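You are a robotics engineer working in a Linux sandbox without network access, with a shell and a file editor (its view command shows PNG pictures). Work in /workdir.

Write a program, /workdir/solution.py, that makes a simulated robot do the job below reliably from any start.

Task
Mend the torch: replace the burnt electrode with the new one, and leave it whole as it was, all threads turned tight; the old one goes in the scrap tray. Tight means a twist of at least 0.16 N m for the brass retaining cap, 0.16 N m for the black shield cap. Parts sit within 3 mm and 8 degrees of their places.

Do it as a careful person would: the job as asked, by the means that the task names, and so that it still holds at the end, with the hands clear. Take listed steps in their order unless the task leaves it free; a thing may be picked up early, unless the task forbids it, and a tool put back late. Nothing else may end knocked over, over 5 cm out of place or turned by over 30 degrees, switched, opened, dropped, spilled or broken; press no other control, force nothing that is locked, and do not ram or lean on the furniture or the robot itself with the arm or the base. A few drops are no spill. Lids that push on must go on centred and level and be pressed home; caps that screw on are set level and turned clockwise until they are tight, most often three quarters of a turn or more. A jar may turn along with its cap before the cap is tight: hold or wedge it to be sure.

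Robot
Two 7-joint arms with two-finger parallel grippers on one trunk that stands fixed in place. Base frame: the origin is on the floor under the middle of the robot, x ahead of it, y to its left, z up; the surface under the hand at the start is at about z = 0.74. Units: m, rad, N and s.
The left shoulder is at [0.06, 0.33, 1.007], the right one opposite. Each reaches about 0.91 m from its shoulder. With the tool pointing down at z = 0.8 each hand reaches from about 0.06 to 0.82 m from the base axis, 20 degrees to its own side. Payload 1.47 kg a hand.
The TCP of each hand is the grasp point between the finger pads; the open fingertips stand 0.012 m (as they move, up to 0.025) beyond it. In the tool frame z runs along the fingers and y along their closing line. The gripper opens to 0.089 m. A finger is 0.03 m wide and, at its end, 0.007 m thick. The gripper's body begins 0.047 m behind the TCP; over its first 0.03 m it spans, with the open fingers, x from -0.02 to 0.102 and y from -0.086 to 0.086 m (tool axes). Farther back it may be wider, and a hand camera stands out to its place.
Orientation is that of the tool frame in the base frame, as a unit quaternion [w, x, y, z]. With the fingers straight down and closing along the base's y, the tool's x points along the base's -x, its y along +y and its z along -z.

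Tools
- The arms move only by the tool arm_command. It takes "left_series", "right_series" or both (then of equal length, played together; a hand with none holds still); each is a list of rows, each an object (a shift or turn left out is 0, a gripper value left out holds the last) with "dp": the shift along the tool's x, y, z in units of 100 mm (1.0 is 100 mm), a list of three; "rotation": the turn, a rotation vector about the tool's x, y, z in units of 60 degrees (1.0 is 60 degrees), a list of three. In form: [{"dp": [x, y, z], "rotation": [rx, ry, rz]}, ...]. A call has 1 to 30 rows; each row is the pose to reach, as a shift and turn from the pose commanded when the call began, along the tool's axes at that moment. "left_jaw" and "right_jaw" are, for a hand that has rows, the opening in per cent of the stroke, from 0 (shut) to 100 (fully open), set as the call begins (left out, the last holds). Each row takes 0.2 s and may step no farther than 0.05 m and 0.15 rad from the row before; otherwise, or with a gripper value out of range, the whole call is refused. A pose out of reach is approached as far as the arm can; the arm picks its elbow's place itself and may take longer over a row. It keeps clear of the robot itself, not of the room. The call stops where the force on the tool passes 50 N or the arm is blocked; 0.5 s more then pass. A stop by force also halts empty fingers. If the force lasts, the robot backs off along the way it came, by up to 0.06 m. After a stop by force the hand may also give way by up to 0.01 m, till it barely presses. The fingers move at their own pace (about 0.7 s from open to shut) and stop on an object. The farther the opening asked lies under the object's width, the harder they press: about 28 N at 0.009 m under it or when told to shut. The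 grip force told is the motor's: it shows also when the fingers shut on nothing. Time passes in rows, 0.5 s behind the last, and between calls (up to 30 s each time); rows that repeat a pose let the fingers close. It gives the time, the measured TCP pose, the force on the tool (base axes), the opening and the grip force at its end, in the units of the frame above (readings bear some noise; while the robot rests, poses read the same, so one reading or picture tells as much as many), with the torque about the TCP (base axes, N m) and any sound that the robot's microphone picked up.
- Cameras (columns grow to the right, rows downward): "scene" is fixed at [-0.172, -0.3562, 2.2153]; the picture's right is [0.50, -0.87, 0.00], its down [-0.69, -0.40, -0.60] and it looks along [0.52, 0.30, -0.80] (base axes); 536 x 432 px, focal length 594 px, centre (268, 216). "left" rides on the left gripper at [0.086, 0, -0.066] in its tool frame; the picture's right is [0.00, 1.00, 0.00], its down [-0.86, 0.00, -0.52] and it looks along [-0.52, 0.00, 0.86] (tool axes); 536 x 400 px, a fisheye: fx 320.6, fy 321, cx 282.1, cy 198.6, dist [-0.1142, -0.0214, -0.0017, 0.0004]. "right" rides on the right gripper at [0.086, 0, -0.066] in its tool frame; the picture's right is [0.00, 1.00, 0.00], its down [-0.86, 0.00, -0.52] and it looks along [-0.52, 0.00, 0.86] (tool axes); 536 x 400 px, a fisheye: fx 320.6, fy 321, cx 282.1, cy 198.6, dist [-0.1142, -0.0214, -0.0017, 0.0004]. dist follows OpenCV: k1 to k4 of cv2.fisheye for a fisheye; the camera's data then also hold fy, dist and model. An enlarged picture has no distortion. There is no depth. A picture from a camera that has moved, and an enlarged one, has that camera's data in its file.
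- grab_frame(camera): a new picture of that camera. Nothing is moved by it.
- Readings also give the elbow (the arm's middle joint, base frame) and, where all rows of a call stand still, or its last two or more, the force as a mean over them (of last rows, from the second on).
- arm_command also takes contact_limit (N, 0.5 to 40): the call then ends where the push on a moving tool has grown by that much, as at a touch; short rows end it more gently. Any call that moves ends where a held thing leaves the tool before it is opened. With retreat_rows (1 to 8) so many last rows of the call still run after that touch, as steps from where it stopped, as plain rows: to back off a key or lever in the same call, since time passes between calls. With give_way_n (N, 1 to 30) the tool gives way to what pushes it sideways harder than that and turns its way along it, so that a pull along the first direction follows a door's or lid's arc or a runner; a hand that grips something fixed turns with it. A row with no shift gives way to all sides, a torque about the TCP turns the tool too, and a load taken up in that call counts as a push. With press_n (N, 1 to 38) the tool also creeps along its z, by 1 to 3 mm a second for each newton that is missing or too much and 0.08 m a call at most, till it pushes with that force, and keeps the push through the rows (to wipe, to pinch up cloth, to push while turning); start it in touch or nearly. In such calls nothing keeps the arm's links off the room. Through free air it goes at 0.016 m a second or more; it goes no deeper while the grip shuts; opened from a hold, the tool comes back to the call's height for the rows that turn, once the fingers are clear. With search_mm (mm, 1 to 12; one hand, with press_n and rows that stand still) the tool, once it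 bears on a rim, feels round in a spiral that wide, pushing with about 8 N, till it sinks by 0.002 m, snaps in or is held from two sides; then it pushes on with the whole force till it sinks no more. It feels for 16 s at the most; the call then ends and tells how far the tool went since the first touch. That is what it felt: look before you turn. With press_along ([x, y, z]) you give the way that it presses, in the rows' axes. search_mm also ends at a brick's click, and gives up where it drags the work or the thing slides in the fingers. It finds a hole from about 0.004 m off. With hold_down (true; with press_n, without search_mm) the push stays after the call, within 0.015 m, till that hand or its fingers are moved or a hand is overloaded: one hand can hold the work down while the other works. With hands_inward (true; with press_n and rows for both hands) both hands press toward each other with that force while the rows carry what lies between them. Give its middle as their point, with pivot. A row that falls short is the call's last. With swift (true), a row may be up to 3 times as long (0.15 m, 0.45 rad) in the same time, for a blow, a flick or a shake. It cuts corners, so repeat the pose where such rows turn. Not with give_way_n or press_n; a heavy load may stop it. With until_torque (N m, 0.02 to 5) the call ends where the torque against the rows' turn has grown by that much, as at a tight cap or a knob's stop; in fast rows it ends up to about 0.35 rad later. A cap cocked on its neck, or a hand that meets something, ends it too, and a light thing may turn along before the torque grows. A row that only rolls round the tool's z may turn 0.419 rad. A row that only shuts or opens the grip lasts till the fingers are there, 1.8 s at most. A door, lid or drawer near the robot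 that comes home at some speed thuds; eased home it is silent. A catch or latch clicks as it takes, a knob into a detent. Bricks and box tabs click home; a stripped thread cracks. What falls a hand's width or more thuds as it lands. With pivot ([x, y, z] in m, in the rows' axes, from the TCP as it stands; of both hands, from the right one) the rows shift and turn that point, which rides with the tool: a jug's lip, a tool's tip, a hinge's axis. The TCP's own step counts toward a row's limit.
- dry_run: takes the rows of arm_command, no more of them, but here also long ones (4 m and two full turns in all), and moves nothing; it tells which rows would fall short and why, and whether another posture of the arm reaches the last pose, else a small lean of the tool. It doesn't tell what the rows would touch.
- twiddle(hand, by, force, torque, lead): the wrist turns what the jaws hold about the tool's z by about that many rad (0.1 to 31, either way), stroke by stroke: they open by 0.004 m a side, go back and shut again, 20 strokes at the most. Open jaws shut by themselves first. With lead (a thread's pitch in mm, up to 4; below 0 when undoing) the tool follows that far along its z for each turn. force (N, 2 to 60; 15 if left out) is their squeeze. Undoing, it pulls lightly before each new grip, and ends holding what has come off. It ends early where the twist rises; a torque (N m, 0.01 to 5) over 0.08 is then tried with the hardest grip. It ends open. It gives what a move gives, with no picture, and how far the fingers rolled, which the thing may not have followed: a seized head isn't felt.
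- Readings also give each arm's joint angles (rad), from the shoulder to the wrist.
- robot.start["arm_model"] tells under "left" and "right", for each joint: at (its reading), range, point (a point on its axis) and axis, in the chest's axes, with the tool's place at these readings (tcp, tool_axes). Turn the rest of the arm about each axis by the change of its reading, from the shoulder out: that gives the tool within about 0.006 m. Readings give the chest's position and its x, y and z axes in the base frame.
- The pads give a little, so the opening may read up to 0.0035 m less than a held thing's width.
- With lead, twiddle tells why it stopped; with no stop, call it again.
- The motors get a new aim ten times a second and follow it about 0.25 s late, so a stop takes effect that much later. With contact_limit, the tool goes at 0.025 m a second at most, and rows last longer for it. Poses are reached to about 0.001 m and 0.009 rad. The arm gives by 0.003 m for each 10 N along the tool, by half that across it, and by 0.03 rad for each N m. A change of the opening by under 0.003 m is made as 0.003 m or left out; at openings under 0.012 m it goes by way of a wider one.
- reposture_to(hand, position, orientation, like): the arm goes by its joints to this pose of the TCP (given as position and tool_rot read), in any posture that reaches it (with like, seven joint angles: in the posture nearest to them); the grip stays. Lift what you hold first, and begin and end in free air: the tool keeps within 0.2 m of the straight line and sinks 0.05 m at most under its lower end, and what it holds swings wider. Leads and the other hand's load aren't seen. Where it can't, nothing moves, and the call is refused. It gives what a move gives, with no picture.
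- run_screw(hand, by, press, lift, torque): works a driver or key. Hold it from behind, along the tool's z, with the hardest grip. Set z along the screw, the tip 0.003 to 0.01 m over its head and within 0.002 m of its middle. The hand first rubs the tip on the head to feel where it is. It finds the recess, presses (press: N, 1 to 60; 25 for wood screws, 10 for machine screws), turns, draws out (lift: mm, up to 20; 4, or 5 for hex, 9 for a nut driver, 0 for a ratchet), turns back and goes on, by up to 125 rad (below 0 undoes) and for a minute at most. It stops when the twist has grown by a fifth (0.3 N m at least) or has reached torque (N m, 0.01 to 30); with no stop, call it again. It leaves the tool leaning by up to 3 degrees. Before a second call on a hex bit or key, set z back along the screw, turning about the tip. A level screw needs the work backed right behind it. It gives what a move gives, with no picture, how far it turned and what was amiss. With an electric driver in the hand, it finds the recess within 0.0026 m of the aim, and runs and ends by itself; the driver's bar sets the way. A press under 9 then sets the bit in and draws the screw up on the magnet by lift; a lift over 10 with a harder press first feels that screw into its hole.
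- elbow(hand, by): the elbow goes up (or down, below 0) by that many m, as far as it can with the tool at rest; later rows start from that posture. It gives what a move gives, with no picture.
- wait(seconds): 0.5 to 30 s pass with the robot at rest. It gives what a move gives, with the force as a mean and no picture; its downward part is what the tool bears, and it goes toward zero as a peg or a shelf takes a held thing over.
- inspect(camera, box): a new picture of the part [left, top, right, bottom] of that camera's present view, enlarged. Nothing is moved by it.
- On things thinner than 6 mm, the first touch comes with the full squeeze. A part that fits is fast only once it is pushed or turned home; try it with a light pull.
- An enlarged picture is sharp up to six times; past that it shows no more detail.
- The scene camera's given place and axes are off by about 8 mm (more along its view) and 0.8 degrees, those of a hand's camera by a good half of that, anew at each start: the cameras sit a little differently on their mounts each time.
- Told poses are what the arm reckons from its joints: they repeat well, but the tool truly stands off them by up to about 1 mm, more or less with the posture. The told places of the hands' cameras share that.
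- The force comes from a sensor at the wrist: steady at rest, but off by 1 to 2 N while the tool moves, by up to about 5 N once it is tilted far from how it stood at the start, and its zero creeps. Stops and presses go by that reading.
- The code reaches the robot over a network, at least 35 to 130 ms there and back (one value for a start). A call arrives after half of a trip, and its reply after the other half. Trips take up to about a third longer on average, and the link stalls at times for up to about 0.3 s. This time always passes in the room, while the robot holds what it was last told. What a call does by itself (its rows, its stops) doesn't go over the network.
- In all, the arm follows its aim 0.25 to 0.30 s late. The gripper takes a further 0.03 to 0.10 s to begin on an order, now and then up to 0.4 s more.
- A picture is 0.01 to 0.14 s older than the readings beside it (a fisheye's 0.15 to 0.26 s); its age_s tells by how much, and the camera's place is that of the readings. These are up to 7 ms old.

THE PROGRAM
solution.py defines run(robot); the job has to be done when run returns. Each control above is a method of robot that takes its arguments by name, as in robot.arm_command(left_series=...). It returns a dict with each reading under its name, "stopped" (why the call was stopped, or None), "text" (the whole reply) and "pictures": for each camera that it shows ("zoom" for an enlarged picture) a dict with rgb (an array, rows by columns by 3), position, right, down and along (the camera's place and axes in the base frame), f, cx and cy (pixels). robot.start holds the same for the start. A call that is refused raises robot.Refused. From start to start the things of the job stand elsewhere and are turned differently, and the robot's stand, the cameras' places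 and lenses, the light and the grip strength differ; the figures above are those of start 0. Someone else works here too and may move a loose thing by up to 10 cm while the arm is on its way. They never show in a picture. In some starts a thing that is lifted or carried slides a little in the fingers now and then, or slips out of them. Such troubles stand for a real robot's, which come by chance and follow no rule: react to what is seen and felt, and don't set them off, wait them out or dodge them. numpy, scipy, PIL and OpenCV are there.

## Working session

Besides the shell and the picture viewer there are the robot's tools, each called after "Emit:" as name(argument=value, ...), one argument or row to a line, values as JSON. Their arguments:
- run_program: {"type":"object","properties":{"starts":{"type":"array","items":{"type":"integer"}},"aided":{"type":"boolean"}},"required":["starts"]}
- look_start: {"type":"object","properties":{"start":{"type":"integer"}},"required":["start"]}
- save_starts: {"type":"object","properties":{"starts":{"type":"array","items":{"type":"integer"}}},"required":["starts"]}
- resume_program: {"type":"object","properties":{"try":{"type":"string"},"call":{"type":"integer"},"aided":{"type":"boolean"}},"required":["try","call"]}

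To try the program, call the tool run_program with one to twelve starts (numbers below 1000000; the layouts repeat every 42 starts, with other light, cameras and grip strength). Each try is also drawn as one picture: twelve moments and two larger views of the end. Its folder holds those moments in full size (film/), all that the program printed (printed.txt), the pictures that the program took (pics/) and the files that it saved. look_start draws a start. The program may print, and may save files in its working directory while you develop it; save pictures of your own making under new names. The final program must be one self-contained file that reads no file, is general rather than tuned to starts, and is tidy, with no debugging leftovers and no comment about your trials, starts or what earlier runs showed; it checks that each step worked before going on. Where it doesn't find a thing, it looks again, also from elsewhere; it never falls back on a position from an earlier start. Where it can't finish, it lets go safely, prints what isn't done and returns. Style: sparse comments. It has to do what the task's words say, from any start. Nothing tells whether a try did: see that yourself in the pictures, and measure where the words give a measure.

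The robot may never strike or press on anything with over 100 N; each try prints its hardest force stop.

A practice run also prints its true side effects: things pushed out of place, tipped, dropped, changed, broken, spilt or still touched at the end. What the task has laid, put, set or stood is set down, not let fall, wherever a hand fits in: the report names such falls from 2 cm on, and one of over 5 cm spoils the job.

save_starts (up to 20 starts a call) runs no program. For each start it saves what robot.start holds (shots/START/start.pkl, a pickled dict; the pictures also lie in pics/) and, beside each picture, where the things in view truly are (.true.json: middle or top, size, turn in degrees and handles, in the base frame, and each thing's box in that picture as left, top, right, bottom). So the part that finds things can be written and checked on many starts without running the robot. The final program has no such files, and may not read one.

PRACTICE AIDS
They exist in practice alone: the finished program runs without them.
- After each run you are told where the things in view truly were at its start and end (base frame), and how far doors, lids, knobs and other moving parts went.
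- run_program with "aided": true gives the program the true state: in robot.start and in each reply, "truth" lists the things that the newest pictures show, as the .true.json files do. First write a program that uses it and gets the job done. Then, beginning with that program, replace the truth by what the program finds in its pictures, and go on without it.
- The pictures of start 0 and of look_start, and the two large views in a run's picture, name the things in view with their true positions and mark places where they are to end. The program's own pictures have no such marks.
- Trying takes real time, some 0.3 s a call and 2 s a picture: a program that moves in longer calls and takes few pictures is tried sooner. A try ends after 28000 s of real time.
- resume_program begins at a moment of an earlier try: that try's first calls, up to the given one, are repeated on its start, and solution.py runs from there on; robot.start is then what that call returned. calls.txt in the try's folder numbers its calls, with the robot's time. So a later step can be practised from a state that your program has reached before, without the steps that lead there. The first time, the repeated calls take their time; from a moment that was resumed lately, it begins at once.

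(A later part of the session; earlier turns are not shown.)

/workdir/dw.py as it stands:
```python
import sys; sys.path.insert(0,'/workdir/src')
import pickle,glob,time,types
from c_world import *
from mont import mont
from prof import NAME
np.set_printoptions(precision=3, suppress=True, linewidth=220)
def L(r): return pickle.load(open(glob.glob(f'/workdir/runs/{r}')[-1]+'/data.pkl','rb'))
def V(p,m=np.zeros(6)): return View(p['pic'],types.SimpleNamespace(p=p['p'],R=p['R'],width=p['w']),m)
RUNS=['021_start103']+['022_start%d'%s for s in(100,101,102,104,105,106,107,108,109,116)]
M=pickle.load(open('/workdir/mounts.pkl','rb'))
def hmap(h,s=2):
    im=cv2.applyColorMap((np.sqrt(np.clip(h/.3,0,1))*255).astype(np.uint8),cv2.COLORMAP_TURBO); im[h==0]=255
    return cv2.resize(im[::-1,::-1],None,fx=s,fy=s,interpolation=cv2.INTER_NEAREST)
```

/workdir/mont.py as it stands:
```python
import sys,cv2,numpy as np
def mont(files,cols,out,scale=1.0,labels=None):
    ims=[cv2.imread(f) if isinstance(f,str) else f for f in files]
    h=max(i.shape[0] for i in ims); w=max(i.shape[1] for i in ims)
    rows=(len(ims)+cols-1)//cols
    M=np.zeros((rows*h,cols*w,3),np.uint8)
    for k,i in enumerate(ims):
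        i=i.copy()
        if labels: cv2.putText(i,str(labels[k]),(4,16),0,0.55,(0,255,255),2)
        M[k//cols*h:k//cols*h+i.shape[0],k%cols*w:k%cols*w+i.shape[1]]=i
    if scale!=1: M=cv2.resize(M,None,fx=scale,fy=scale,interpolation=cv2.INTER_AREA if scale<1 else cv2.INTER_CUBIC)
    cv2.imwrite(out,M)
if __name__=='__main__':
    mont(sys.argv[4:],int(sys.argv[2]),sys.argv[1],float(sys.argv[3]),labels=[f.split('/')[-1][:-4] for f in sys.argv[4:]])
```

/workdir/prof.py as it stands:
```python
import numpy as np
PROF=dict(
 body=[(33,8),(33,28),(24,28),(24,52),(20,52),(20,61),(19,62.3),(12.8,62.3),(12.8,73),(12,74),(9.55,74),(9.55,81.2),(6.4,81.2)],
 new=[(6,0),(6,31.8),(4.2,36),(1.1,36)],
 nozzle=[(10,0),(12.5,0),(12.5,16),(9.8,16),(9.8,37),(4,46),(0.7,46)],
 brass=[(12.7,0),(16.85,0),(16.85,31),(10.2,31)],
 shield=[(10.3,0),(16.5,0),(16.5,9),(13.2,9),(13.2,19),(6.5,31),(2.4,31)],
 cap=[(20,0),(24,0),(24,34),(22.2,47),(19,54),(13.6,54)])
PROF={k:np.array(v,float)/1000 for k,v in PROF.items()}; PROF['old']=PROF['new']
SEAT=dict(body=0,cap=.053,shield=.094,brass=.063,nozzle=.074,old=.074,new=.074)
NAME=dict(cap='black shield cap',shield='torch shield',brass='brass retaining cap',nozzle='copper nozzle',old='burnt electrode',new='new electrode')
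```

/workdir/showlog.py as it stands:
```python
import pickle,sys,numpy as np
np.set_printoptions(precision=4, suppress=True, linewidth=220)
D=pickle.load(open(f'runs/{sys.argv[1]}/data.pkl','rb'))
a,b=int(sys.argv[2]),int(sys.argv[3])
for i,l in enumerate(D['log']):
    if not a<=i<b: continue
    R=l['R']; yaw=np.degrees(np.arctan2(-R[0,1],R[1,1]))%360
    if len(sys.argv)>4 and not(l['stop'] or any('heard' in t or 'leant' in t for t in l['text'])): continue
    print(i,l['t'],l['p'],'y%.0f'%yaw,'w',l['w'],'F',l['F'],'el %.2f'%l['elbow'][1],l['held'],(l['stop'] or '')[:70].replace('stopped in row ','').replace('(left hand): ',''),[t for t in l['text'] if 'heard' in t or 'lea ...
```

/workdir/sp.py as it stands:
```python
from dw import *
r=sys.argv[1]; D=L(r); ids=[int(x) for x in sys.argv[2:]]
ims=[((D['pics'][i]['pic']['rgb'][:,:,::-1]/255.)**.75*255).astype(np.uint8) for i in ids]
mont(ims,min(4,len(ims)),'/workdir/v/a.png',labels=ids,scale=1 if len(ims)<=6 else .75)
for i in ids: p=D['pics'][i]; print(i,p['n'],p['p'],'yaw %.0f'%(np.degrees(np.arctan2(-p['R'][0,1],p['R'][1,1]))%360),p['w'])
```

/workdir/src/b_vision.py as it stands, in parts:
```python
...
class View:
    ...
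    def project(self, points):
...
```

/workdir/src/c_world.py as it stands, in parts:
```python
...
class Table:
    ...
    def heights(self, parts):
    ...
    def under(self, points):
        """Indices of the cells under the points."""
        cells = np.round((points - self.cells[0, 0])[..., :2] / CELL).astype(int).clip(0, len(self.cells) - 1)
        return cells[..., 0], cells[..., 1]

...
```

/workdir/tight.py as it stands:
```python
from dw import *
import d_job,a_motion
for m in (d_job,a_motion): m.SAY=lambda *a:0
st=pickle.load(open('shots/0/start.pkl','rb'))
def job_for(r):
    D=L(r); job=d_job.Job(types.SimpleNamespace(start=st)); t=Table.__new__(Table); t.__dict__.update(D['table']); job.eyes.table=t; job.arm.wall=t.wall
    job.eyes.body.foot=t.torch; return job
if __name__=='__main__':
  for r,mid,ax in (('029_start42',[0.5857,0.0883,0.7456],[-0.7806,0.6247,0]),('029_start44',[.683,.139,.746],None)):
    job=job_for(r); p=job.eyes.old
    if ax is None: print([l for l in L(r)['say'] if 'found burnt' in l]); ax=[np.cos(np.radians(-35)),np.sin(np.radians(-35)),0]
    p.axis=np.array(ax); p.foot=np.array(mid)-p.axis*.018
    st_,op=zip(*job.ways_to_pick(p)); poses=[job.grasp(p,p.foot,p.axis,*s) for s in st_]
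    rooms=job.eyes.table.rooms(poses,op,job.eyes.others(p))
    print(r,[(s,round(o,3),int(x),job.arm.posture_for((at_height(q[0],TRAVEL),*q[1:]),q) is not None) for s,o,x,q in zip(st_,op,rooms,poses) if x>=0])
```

View /workdir/v/a.png

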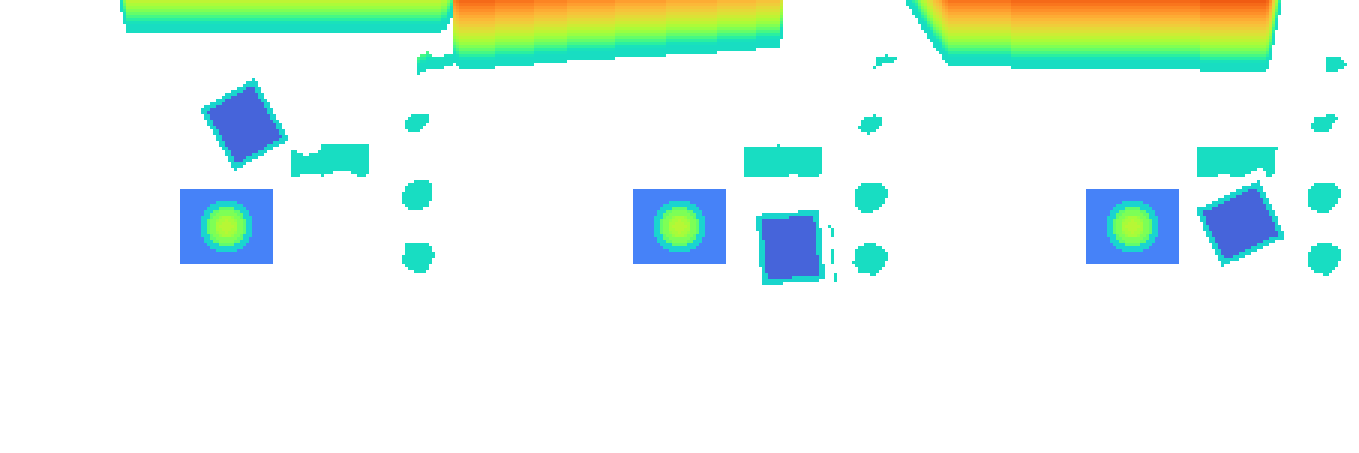

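View /workdir/runs/030_start57/film.png

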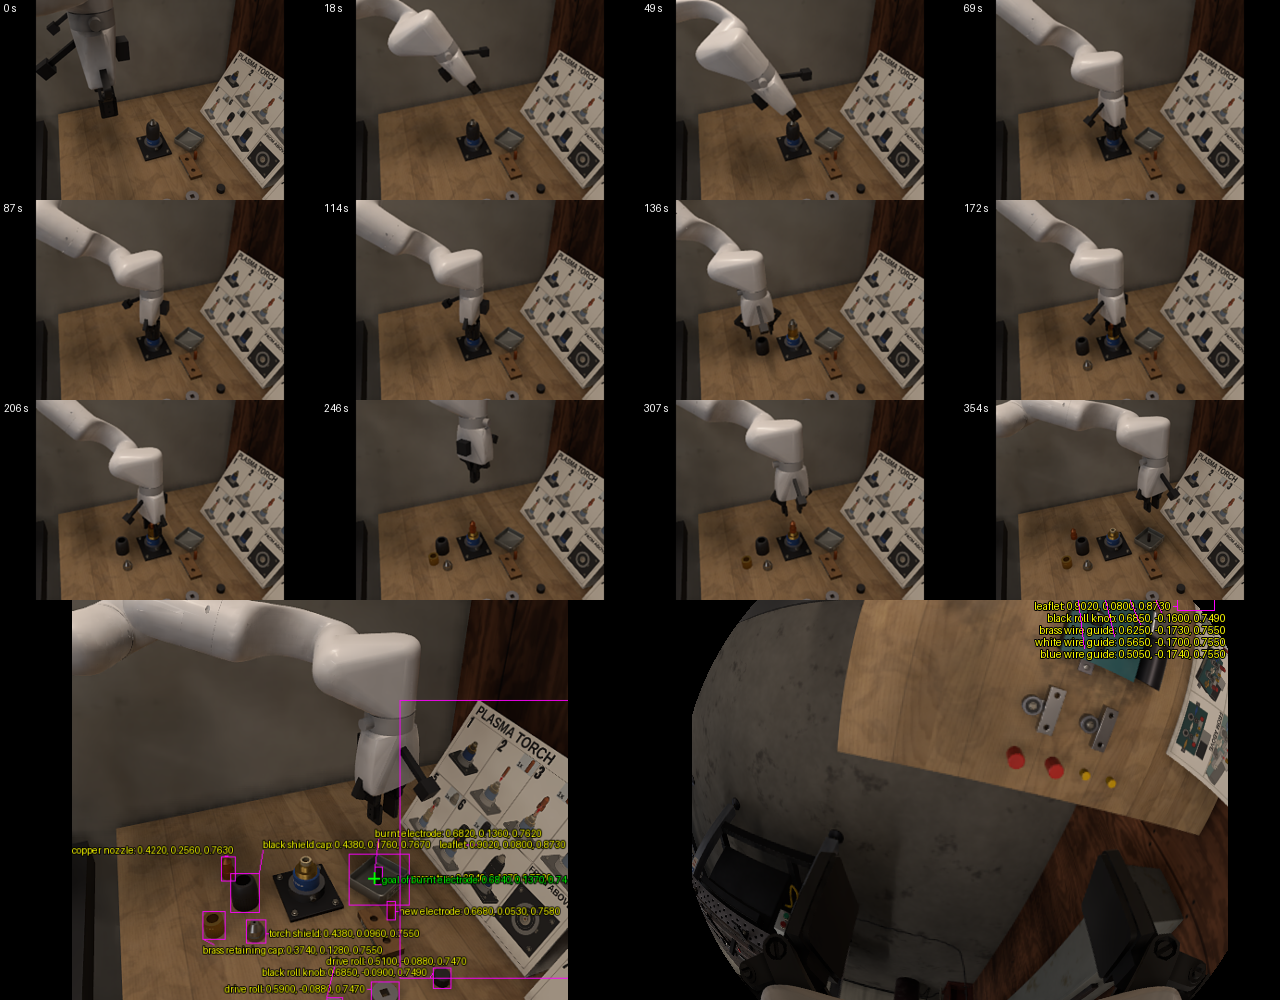

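```bash
cd /workdir && grep -n "find new\|examined\|found new" runs/030_start57/say.txt | head -4 | cut -c1-200; python sp.py 030_start57 14 15 16 40
```

```text
3:[c14 p12] find new electrode [array([0.6701, 0.0519, 0.74  ])]
10:[c16 p16] examined [0.6701 0.0519 0.74  ] (np.float64(0.6504692913149465), array([0.6678, 0.0525, 0.74  ]), array([0., 0., 1.]))
11:[c16 p16] found new electrode [0.6678 0.0525 0.758 ] [0. 0. 1.] 0.6505 1
35:[c114 p26] examined [0.3981 0.1359 0.74  ] (np.float64(0.8993529747455375), array([0.3993, 0.1349, 0.74  ]), array([0., 0., 1.]))
14 15 [0.52  0.052 0.98 ] yaw 180 0.0
15 16 [0.67  0.202 0.98 ] yaw 90 0.0
16 16 [0.67  0.202 0.98 ] yaw 90 0.0
40 162 [0.682 0.137 0.92 ] yaw 105 0.0267
```

View /workdir/v/a.png

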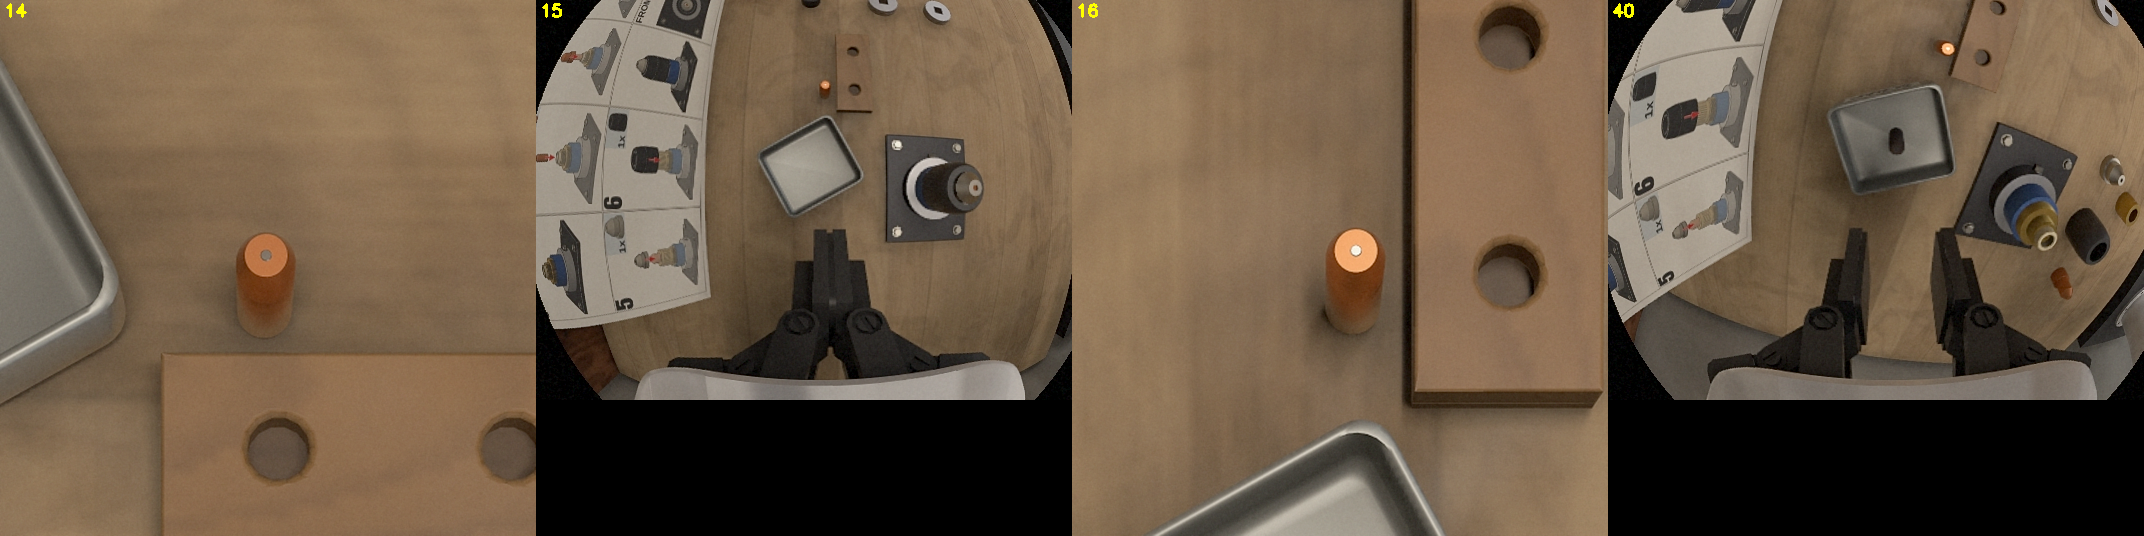

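```bash
cd /workdir && python - <<'EOF'
from dw import *
from scipy.optimize import least_squares
D=L('030_start57'); vs=[V(D['pics'][i],D['pics'][i]['mount']) for i in (14,16)]
px=[(162,353),(341,391)]
r=least_squares(lambda p:np.concatenate([v.project(p)-q for v,q in zip(vs,px)]),[.65,.07,.75]); print(r.x,r.fun)
EOF
for s in 55 52; do echo == $s; grep -v "  match\|examined" runs/030_start$s/say.txt | sed 's/np.float64//g; s/np.int64//g; s/array//g' | tail -62 | cut -c1-130 | grep -v "HANDLE\|find "; done
```

```text
[0.655 0.074 0.753] [-0.937  0.856 -0.859 -0.932]
== 55
[c163 p39] gap nozzle -0.0002155 [ 0.6 -0.2  0.4]
[c172 p41] choose 0 54 ((([0.5539, 0.0202, 0.7825]), 45, 0), (3))
[c174 p42] gap burnt electrode -8.467e-06 [ 0.5 -0.4  0.4]
[c177 p44] tray [0.5541 0.0164 0.74  ] [0.5533 0.0199 0.744 ]
[c178 p44] choose 0 64 ((([0.6474, 0.1212, 0.779 ]), 90, 0), (3))
[c187 p47] SOUND ['heard: thud'] [0.5497 0.1607 0.9194]
[c227 p90] found new electrode [0.6173 0.1563 0.7454] [-0.1907  0.981  -0.0344] 0.5175 9
[c231 p90] choose 0 8 ((([0.6214, 0.1571, 0.7694]), (11.002425884557056), 25), (1))
[c240 p93] choose 1 150 ((([0.5053, 0.278 , 0.7692]), 240, 0), (3))
[c242 p94] gap new electrode 0.001316 [ 0.2 -0.1  0.1]
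[c246 p95] choose 0 65 ((([0.5105, 0.2672, 0.7701]), (148.70883461385793), -28), (1))
[c256 p98] choose 24 150 ((([0.3464, 0.2202, 0.7709]), 240, 58), (3))
[c258 p98] gap new electrode 0.001053 [ 0.  -0.1  0.6]
[c264 p99] choose 46 70 ((([0.3571, 0.2398, 0.779 ]), (180.0), -25), (3))
[c272 p102] choose 0 150 ((([0.3741, 0.2084, 0.779 ]), 240, -25), (3))
[c274 p103] gap new electrode -5.179e-06 [0.2 0.  0.2]
[c281 p104] choose 40 70 ((([0.3744, 0.2083, 0.779 ]), (80.0), 40), (3))
[c292 p107] choose 11 150 ((([0.3581, 0.1765, 0.7793]), 240, 40), (3))
[c294 p107] gap new electrode 9.7e-05 [-0.2  0.1  0.5]
[c298 p108] choose 56 71 ((([0.3583, 0.1766, 0.779 ]), (230.0), 50), (3))
[c306 p111] choose 11 150 ((([0.3579, 0.1761, 0.7789]), 240, 50), (3))
[c308 p111] gap new electrode 0.0001965 [ 0.1  0.1 -0.1]
[c312 p112] choose 56 70 ((([0.3583, 0.1763, 0.779 ]), (230.0), 50), (3))
[c320 p115] choose 11 150 ((([0.3577, 0.1757, 0.7786]), 240, 50), (3))
[c322 p115] gap new electrode 0.0003741 [-0.1 -0.2 -0.1]
[c326 p116] choose 56 70 ((([0.3575, 0.1755, 0.779 ]), (230.0), 50), (3))
[c334 p119] choose 11 150 ((([0.3582, 0.1766, 0.7788]), 240, 50), (3))
[c336 p119] gap new electrode 8.693e-05 [-0.2  0.1 -0.1]
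[c340 p120] choose 56 71 ((([0.3577, 0.1767, 0.779 ]), (230.0), 50), (3))
[c348 p123] choose 11 150 ((([0.3584, 0.1769, 0.7787]), 240, 50), (3))
[c350 p123] gap new electrode -0.0001164 [-0.4  0.2  0.4]
[c354 p124] choose 56 71 ((([0.3582, 0.1764, 0.779 ]), (230.0), 50), (3))
[c362 p127] choose 11 150 ((([0.3579, 0.1762, 0.7791]), 240, 50), (3))
[c364 p127] gap new electrode -1.967e-05 [-0.3  0.1  0.4]
[c368 p128] choose 56 70 ((([0.358 , 0.1759, 0.779 ]), (230.0), 50), (3))
[c376 p131] choose 11 150 ((([0.3582, 0.1765, 0.7789]), 240, 50), (3))
[c378 p131] gap new electrode -0.0004069 [-0.5  0.1  0.3]
[c382 p132] choose 56 71 ((([0.3582, 0.177 , 0.779 ]), (230.0), 50), (3))
[c390 p135] choose 2 150 ((([0.3737, 0.2078, 0.7797]), 240, 50), (3))
[c392 p135] gap new electrode -0.0003072 [-0.6  0.1  0.3]
[c399 p136] choose 40 69 ((([0.3744, 0.2079, 0.779 ]), (80.0), 40), (3))
[c410 p139] choose 11 150 ((([0.3578, 0.176 , 0.779 ]), 240, 40), (3))
[c412 p139] gap new electrode -0.000304 [-0.7 -0.3  0.3]
[c416 p140] choose 56 70 ((([0.3579, 0.1762, 0.779 ]), (230.0), 50), (3))
[c424 p143] choose 2 150 ((([0.3742, 0.2086, 0.7797]), 240, 50), (3))
[c426 p143] gap new electrode -0.0002998 [-0.3 -0.3 -0.2]
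== 52
[c235 p89] choose 2 150 ((([0.4383, 0.0958, 0.7843]), 90, 0), (3))
[c237 p90] gap nozzle -0.0003997 [ 0.2 -1.1  0.2]
[c240 p91] choose None 0 False
[c241 p91] choose 0 61 ((([0.4385, 0.0959, 0.784 ]), 90, 0), (3))
[c249 p94] choose 2 150 ((([0.4383, 0.0961, 0.784 ]), 90, 0), (3))
[c251 p95] gap nozzle -3.536e-05 [-0.6 -1.   0.3]
[c254 p96] choose None 0 False
[c255 p96] choose 0 61 ((([0.4394, 0.0955, 0.784 ]), 90, 0), (3))
[c263 p99] choose 2 150 ((([0.4383, 0.0959, 0.7839]), 90, 0), (3))
[c265 p100] gap nozzle -3.536e-05 [-0.5 -1.4  0.5]
[c268 p101] choose None 0 False
[c269 p101] choose 0 61 ((([0.4394, 0.0955, 0.784 ]), 90, 0), (3))
[c277 p104] choose 2 150 ((([0.4383, 0.096 , 0.7839]), 90, 0), (3))
[c279 p105] gap nozzle -0.0003357 [ 0.2 -1.6  0.4]
[c282 p106] choose None 0 False
[c283 p106] choose 0 61 ((([0.4387, 0.0956, 0.784 ]), 90, 0), (3))
[c291 p109] choose 2 150 ((([0.4383, 0.096 , 0.7837]), 90, 0), (3))
[c293 p110] gap nozzle -1.96e-05 [ 0.3 -1.7  0.3]
[c296 p111] choose None 0 False
[c297 p111] choose 0 61 ((([0.4382, 0.0963, 0.784 ]), 90, 0), (3))
[c305 p114] choose 2 150 ((([0.4383, 0.0955, 0.7841]), 90, 0), (3))
[c307 p115] gap nozzle -0.0002022 [-0.4 -1.6  0.7]
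[c310 p116] choose None 0 False
[c311 p116] choose 0 61 ((([0.438 , 0.0961, 0.784 ]), 90, 0), (3))
[c319 p119] choose 2 150 ((([0.4383, 0.0954, 0.784 ]), 90, 0), (3))
[c321 p120] gap nozzle 9.604e-05 [ 0.1 -1.6  0.2]
[c324 p121] choose None 0 False
[c325 p121] choose 0 61 ((([0.4391, 0.0957, 0.784 ]), 90, 0), (3))
[c333 p124] choose 2 150 ((([0.4383, 0.0956, 0.7836]), 90, 0), (3))
[c335 p125] gap nozzle -0.0002029 [-0.5 -1.   1. ]
[c338 p126] choose None 0 False
[c339 p126] choose 0 61 ((([0.439 , 0.0958, 0.784 ]), 90, 0), (3))
[c347 p129] choose 2 150 ((([0.4383, 0.0957, 0.7839]), 90, 0), (3))
[c349 p130] gap nozzle -0.0004041 [-0.2 -1.7 -0.1]
[c352 p131] choose None 0 False
[c353 p131] choose 0 61 ((([0.4384, 0.0961, 0.784 ]), 90, 0), (3))
[c361 p134] choose 2 150 ((([0.4383, 0.0959, 0.7839]), 90, 0), (3))
[c363 p135] gap nozzle -0.000104 [-0.5 -1.3  0.7]
[c366 p136] choose None 0 False
[c367 p136] choose 0 61 ((([0.4385, 0.0953, 0.784 ]), 90, 0), (3))
[c375 p139] choose 2 150 ((([0.4383, 0.0955, 0.7837]), 90, 0), (3))
[c377 p140] gap nozzle -0.0002423 [-0.7 -1.8  0.7]
```

```bash
cd /workdir && for s in 52 50 51; do echo == $s; grep "found\|examined" runs/030_start$s/say.txt | sed 's/np.float64//g; s/np.int64//g; s/array//g' | awk -v s=$s 's==52 && /found burnt/ || s==50 && NR>5 && NR<14 || s==51 && NR>8 && NR<14' | cut -c1-170; done; python - <<'EOF'
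from tight import *
job=job_for('030_start52'); t=job.eyes.table; print(t.tray,t.tray_axes[:,0],t.wall)
h=t.heights([job.eyes.body]); i,j=t.under(np.array([.502,.065,0]))
np.set_printoptions(linewidth=250); print((h[i-12:i+13,j-12:j+13]*1000).astype(int))
EOF
grep -v "  match" runs/030_start50/say.txt | sed 's/np.float64//g; s/np.int64//g; s/array//g' | grep -A22 "found nozzle" | head -36 | cut -c1-150
```

```text
== 52
[c181 p68] found burnt electrode [0.5027 0.0643 0.7453] [-0.9548  0.2949 -0.037 ] 0.6533 1
== 50
[c154 p42] found nozzle [0.3918 0.1929 0.7515] [-0.9867 -0.1058 -0.1233] 0.6979 1
[c175 p50] examined [0.4884 0.1458 0.74  ] ((0.1886626966671948), ([0.4853, 0.1418, 0.7544]), ([-0.9937, -0.0851, -0.0734]))
[c177 p53] examined [0.3004 0.5258 0.74  ] ((0.1886626966671948), ([0.4853, 0.1418, 0.7544]), ([-0.9937, -0.0851, -0.0734]))
[c179 p57] examined [ 0.8204 -0.1902  0.74  ] ((0.19952488501087923), ([ 0.846 , -0.188 ,  0.7544]), ([-0.9681,  0.0119, -0.2501]))
[c180 p59] examined [0.3724 0.5258 0.74  ] ((0.19952488501087923), ([ 0.846 , -0.188 ,  0.7544]), ([-0.9681,  0.0119, -0.2501]))
[c185 p64] examined [ 0.7964 -0.0942  0.74  ] ((0.19952488501087923), ([ 0.846 , -0.188 ,  0.7544]), ([-0.9681,  0.0119, -0.2501]))
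[c187 p68] examined [0.8084 0.1138 0.74  ] ((0.19952488501087923), ([ 0.846 , -0.188 ,  0.7544]), ([-0.9681,  0.0119, -0.2501]))
[c189 p72] examined [ 0.7924 -0.0542  0.74  ] ((0.19952488501087923), ([ 0.846 , -0.188 ,  0.7544]), ([-0.9681,  0.0119, -0.2501]))
== 51
[c261 p77] examined [0.4044 0.5257 0.74  ] ((0.3371974532378159), ([0.4031, 0.5414, 0.7585]), ([ 0.006 , -0.9435, -0.3314]))
[c265 p81] examined [ 0.6964 -0.1903  0.74  ] ((0.3371974532378159), ([0.4031, 0.5414, 0.7585]), ([ 0.006 , -0.9435, -0.3314]))
[c267 p85] examined [0.7444 0.5257 0.74  ] ((0.3371974532378159), ([0.4031, 0.5414, 0.7585]), ([ 0.006 , -0.9435, -0.3314]))
[c269 p88] examined [0.5364 0.5257 0.74  ] ((0.45510067214408484), ([0.5476, 0.5412, 0.7585]), ([-0.0063, -0.9452, -0.3263]))
[c270 p90] examined [0.4884 0.5257 0.74  ] ((0.45510067214408484), ([0.5476, 0.5412, 0.7585]), ([-0.0063, -0.9452, -0.3263]))
[0.522 0.012 0.74 ] [0.996 0.087 0.   ] 0.4917916199538327
[[ 0  0  0  0  0  0  0  0  0  0  0  0  0  0  0  0  0  0  0  0  0  0  0  0  0]
 [ 0  0  0  0  0  0  0  0  0  0  0  0  0  0  0  0  0  0  0  0  0  0  0  0  0]
 [ 0  0  0  0  0  0  0  0  0  0  0  0  0  0  0  0  0  0  0  0  0  0  0  0  0]
 [ 0  0  0  0  0  0  0  0  0  0  0  0  0  0  0  0  0  0  0  0  0  0  0  0  0]
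 [ 0  0  0  0  0  0  0  0  0  0  0  0  0  0  0  0  0  0  0  0  0  0  0  0  0]
 [ 0  0 27 27 27 27 27 27 27  0  0  0  0  0  0  0  0  0  0  0  0  0  0  0  0]
 [27 27 27 27 27 27 27 27 27  0  0  0  0  0  0  0  0  0  0  0  0  0  0  0  0]
 [ 4  4  4  4  4  4  4 27 27  0  0  0  0  0  0  0  0  0  0  0  0  0  0  0  0]
 [ 4  4  4  4  4  4  4 27 27  0  0  0  0  0  0  0  0  0  0  0  0  0  0  0  0]
 [ 4  4  4  4  4  4  4  4 27  0  0  0  0  0  0  0  0  0  0  0  0  0  0  0  0]
 [ 4  4  4  4  4  4  4  4 27  0  0  0  0  0  0  0  0  0  0  0  0  0  0  0  0]
 [ 4  4  4  4  4  4  4  4 27 27  0  0  0  0  0  0  0  0  0  0  0  0  0  0  0]
 [ 4  4  4  4  4  4  4  4 27 27  0  0  0  0  0  0  0  0  0  0  0  8  8  8  8]
 [ 4  4  4  4  4  4  4  4 27 27  0  0  0  0  0  0  0  0  0  0  0  8  8  8  8]
 [ 4  4  4  4  4  4  4  4 27 27  0  0  0  0  0  0  0  0  0  0  0  8  8  8  8]
 [ 4  4  4  4  4  4  4  4 27 27  0  0  0  0  0  0  0  0  0  0  0  8  8  8  8]
 [ 4  4  4  4  4  4  4  4 27 27  0  0  0  0  0  0  0  0  0  0  0  8  8  8  8]
 [ 4  4  4  4  4  4  4  4 27 27  0  0  0  0  0  0  0  0  0  0  0  8  8  8  8]
 [ 4  4  4  4  4  4  4  4 27 27  0  0  0  0  0  0  0  0  0  0  0  8  8  8  8]
 [ 4  4  4  4  4  4  4  4 27 27  0  0  0  0  0  0  0  0  0  0  0  8  8  8  8]
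 [ 4  4  4  4  4  4  4  4  4 27  0  0  0  0  0  0  0  0  0  0  0  8  8  8  8]
 [ 4  4  4  4  4  4  4  4  4 27  0  0  0  0  0  0  0  0  0  0  0  8  8  8  8]
 [ 4  4  4  4  4  4  4  4  4 27  0  0  0  0  0  0  0  0  0  0  0  8  8  8  8]
 [ 4  4  4  4  4  4  4  4  4 27 27  0  0  0  0  0  0  0  0  0  0  8  8  8  8]
 [ 4  4  4  4  4  4  4  4  4 27 27  0  0  0  0  0  0  0  0  0  0  8  8  8  8]]
[c137 p34] found nozzle [0.377  0.1791 0.7517] [-0.993   0.03   -0.1139] 0.7129 1
[c137 p34] HANDLE nozzle park False
[c138 p34] choose 6 128 ((([0.3908, 0.1787, 0.7666]), (178.26983349433158), 0), (1))
[c145 p37] find nozzle [([0.3913, 0.1791, 0.8439])]
[c154 p42] examined [0.3964 0.1938 0.74  ] ((0.6978579824377892), ([0.4145, 0.1954, 0.7544]), ([-0.9867, -0.1058, -0.1233]))
[c154 p42] found nozzle [0.3918 0.1929 0.7515] [-0.9867 -0.1058 -0.1233] 0.6979 1
[c154 p42] HANDLE nozzle park False
[c158 p42] choose 2 112 ((([0.396 , 0.1934, 0.7705]), (6.119039649126847), 25), (1))
[c166 p45] choose 0 150 ((([0.4884, 0.1505, 0.7703]), 90, 26), (3))
[c168 p45] gap nozzle -0.0001268 [ 0.1  0.4 -0.1]
[c170 p46] find nozzle [([0.4884, 0.1458, 0.74  ])]
[c175 p50] examined [0.4884 0.1458 0.74  ] ((0.1886626966671948), ([0.4853, 0.1418, 0.7544]), ([-0.9937, -0.0851, -0.0734]))
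[c177 p53] examined [0.3004 0.5258 0.74  ] ((0.1886626966671948), ([0.4853, 0.1418, 0.7544]), ([-0.9937, -0.0851, -0.0734]))
[c179 p57] examined [ 0.8204 -0.1902  0.74  ] ((0.19952488501087923), ([ 0.846 , -0.188 ,  0.7544]), ([-0.9681,  0.0119, -0.2501]))
[c180 p59] examined [0.3724 0.5258 0.74  ] ((0.19952488501087923), ([ 0.846 , -0.188 ,  0.7544]), ([-0.9681,  0.0119, -0.2501]))
[c185 p64] examined [ 0.7964 -0.0942  0.74  ] ((0.19952488501087923), ([ 0.846 , -0.188 ,  0.7544]), ([-0.9681,  0.0119, -0.2501]))
[c187 p68] examined [0.8084 0.1138 0.74  ] ((0.19952488501087923), ([ 0.846 , -0.188 ,  0.7544]), ([-0.9681,  0.0119, -0.2501]))
[c189 p72] examined [ 0.7924 -0.0542  0.74  ] ((0.19952488501087923), ([ 0.846 , -0.188 ,  0.7544]), ([-0.9681,  0.0119, -0.2501]))
[c194 p77] examined [ 0.9364 -0.0982  0.74  ] ((0.19952488501087923), ([ 0.846 , -0.188 ,  0.7544]), ([-0.9681,  0.0119, -0.2501]))
[c199 p82] examined [0.8124 0.0298 0.74  ] ((0.19952488501087923), ([ 0.846 , -0.188 ,  0.7544]), ([-0.9681,  0.0119, -0.2501]))
[c201 p86] examined [0.7964 0.1938 0.74  ] ((0.19952488501087923), ([ 0.846 , -0.188 ,  0.7544]), ([-0.9681,  0.0119, -0.2501]))
[c205 p92] examined [0.7684 0.5298 0.74  ] ((0.19952488501087923), ([ 0.846 , -0.188 ,  0.7544]), ([-0.9681,  0.0119, -0.2501]))
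[c206 p94] examined [0.5564 0.5258 0.74  ] ((0.19952488501087923), ([ 0.846 , -0.188 ,  0.7544]), ([-0.9681,  0.0119, -0.2501]))
[c208 p98] examined [0.6164 0.5258 0.74  ] ((0.19952488501087923), ([ 0.846 , -0.188 ,  0.7544]), ([-0.9681,  0.0119, -0.2501]))
[c211 p103] examined [ 0.8844 -0.0982  0.74  ] ((0.19952488501087923), ([ 0.846 , -0.188 ,  0.7544]), ([-0.9681,  0.0119, -0.2501]))
[c212 p105] examined [ 0.2844 -0.0862  0.74  ] ((0.19952488501087923), ([ 0.846 , -0.188 ,  0.7544]), ([-0.9681,  0.0119, -0.2501]))
[c213 p107] examined [ 0.2844 -0.0462  0.74  ] ((0.19952488501087923), ([ 0.846 , -0.188 ,  0.7544]), ([-0.9681,  0.0119, -0.2501]))
[c217 p111] examined [ 0.7004 -0.0622  0.74  ] ((0.19952488501087923), ([ 0.846 , -0.188 ,  0.7544]), ([-0.9681,  0.0119, -0.2501]))
```

```bash
cd /workdir && python sp.py 030_start50 37 46 48 50 && cp v/a.png v/b.png; python showlog.py 030_start50 140 146; grep "match nozzle" runs/030_start50/say.txt | grep "c170\|c175" | cut -c1-150; grep -n "find shield" -A1 runs/030_start51/say.txt | cut -c1-200; grep "examined" runs/030_start51/say.txt | sed 's/np.float64//g; s/array//g' | cut -c1-60 | tail -23 | tr '\n' ' '
```

```text
37 142 [0.391 0.179 0.767] yaw 179 0.0399
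46 170 [0.488 0.15  0.831] yaw 90 0.0396
48 174 [0.358 0.071 0.98 ] yaw 210 0.0
50 175 [ 0.488 -0.004  0.98 ] yaw 270 0.0
140 323.4 [0.3906 0.1787 0.7664] y179 w 0.0399 F [0.  0.4 0.6] el 0.28 None  
141 324.7 [0.3907 0.1787 0.7666] y179 w 0.0399 F [-0.1  0.5  0.5] el 0.28 None  
142 326.2 [0.3907 0.1787 0.7666] y179 w 0.0399 F [-0.1  0.5  0.5] el 0.28 None  
143 327.2 [0.3906 0.1787 0.7666] y179 w 0.0248 F [-0.1  0.5  0.8] el 0.28 None  
144 330.2 [0.3913 0.1791 0.8439] y179 w 0.0 F [-0.3  0.4  0.2] el 0.35 nozzle 5 the held thing left the tool; the comman 
145 334.3 [0.3914 0.1794 0.9201] y179 w 0.0 F [-0.3  0.4  0.2] el 0.39 None  
[c170 p46]   match nozzle [0.4801 0.1677 0.7544] [-0.0495 -0.99   -0.132 ] [0.2652] 0.8
[c175 p50]   match nozzle [0.4685 0.1413 0.7544] [ 0.9921 -0.014  -0.1248] [0.1697] 0.13333334
[c175 p50]   match nozzle [0.4674 0.1392 0.7544] [ 0.9822  0.1741 -0.071 ] [0.2137] 0.22916666
[c175 p50]   match nozzle [0.4694 0.1423 0.7544] [ 0.9829 -0.1255 -0.1349] [0.1524] 0.1374349
[c175 p50]   match nozzle [0.4767 0.1369 0.74  ] [0. 0. 1.] [0.1232] 0.6697917
[c175 p50]   match nozzle [0.4853 0.1418 0.7544] [-0.9937 -0.0851 -0.0734] [0.1887] 0.4
[c175 p50]   match nozzle [0.4851 0.1404 0.7544] [-0.9949  0.0408 -0.0918] [0.1736] 0.35625
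126:[c256 p69] find shield [array([0.7007, 0.2099, 0.9204])]
127-[c257 p70]   match shield [0.7005 0.2096 0.8334] [0. 0. 1.] [0.1882] 0.0
[c190 p54] examined [0.4927 0.2902 0.763 ] ((0.1431217708244 [c192 p57] examined [0.5364 0.3777 0.74  ] ((0.8833789184397 [c260 p75] examined [0.7044 0.2897 0.74  ] ((0.2325585377305 [c261 p77] examined [0.4044 0.5257 0.74  ] ((0.3371974532378 [c265 p81] examined [ 0.6964 -0.1903  0.74  ] ((0.3371974532 [c267 p85] examined [0.7444 0.5257 0.74  ] ((0.3371974532378 [c269 p88] examined [0.5364 0.5257 0.74  ] ((0.4551006721440 [c270 p90] examined [0.4884 0.5257 0.74  ] ((0.4551006721440 [c273 p95] examined [ 1.0564 -0.0983  0.74  ] ((0.4551006721 [c275 p99] examined [0.9244 0.3537 0.74  ] ((0.4551006721440 [c279 p103] examined [0.9324 0.2057 0.74  ] ((0.455100672144 [c284 p108] examined [0.9244 0.2697 0.74  ] ((0.455100672144 [c286 p112] examined [0.9364 0.0777 0.74  ] ((0.455100672144 [c289 p117] examined [0.9364 0.1417 0.74  ] ((0.455100672144 [c292 p122] examined [0.6564 0.5257 0.74  ] ((0.455100672144 [c294 p126] examined [0.5924 0.5257 0.74  ] ((0.455100672144 [c295 p128] examined [0.5084 0.5257 0.74  ] ((0.530347350801 [c298 p133] examined [ 0.9804 -0.0983  0.74  ] ((0.530347350 [c299 p135] examined [ 1.0804 -0.0983  0.74  ] ((0.530347350 [c301 p139] examined [ 0.8344 -0.1123  0.74  ] ((0.530347350 [c303 p143] examined [ 0.8324 -0.0423  0.74  ] ((0.530347350 [c310 p147] examined [0.5664 0.2797 0.74  ] ((0.530347350801 [c312 p151] examined [ 0.6564 -0.0223  0.74  ] ((0.530347350 
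```

View /workdir/v/b.png

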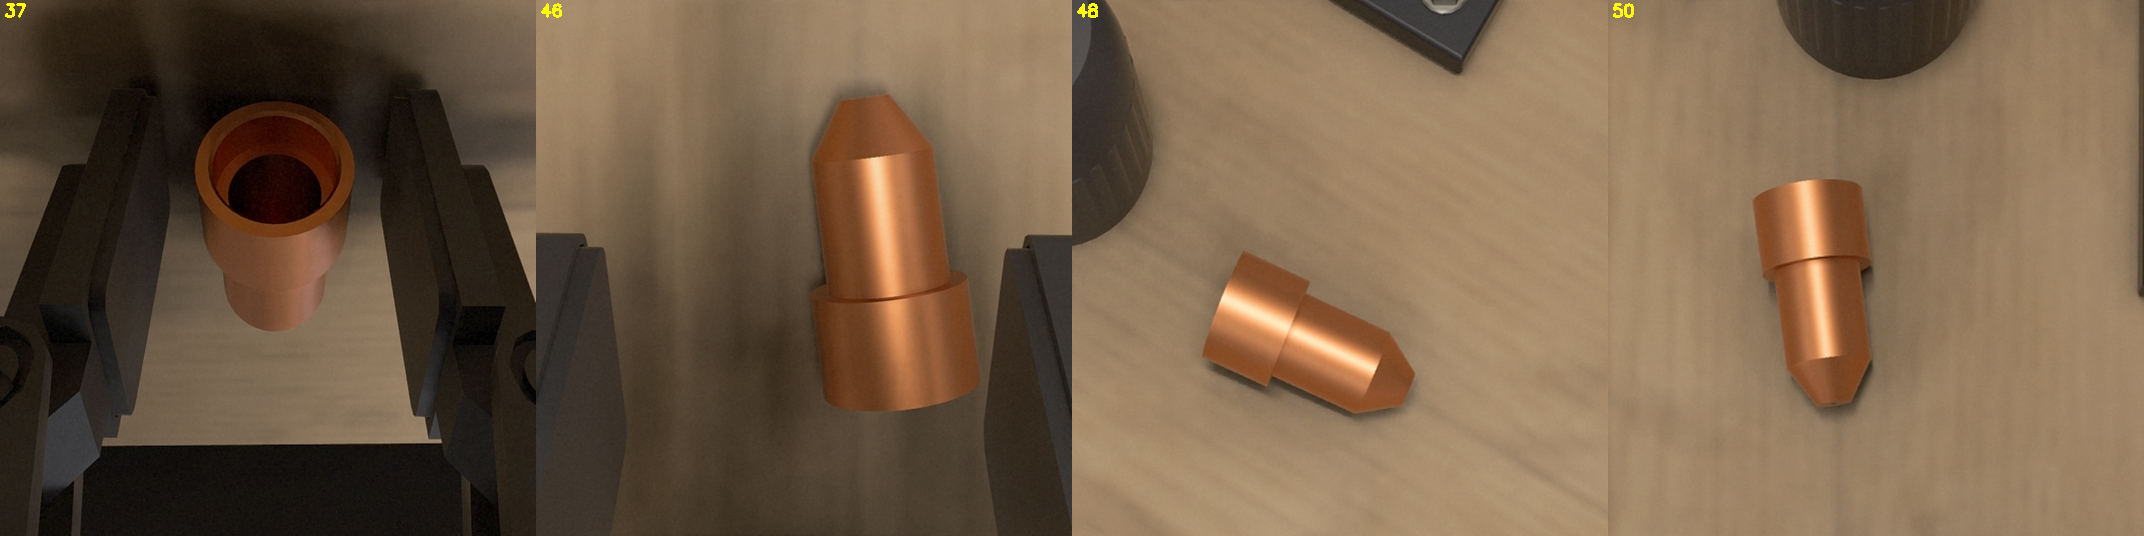

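```bash
cd /workdir && python sp.py 030_start51 71 73 74 75; grep "c260" runs/030_start51/say.txt | cut -c1-150
```

```text
71 258 [0.55 0.21 0.98] yaw 180 0.0
73 259 [0.554 0.29  0.98 ] yaw 180 0.0
74 260 [0.63  0.16  0.979] yaw 240 0.0
75 260 [0.63  0.16  0.979] yaw 240 0.0
[c260 p75]   match shield [0.7101 0.2797 0.7585] [-0.7024  0.6538 -0.2814] [0.2143] 0.6333333
[c260 p75]   match shield [0.7102 0.2794 0.7585] [-0.6954  0.6652 -0.2719] [0.2109] 0.6333333
[c260 p75]   match shield [0.6991 0.2858 0.7585] [ 0.9049 -0.2851 -0.316 ] [0.2326] 1.0
[c260 p75]   match shield [0.7023 0.2834 0.7585] [-0.9333  0.1874 -0.3064] [0.1588] 0.8333334
[c260 p75]   match shield [0.694  0.2853 0.7585] [ 0.9596  0.1467 -0.2401] [0.2218] 0.76666665
[c260 p75]   match shield [0.6934 0.2853 0.7585] [ 0.9437  0.2091 -0.2565] [0.2046] 0.73333335
[c260 p75] examined [0.7044 0.2897 0.74  ] (np.float64(0.23255853773058302), array([0.6991, 0.2858, 0.7585]), array([ 0.9049, -0.2851, -0.316 ]))
```

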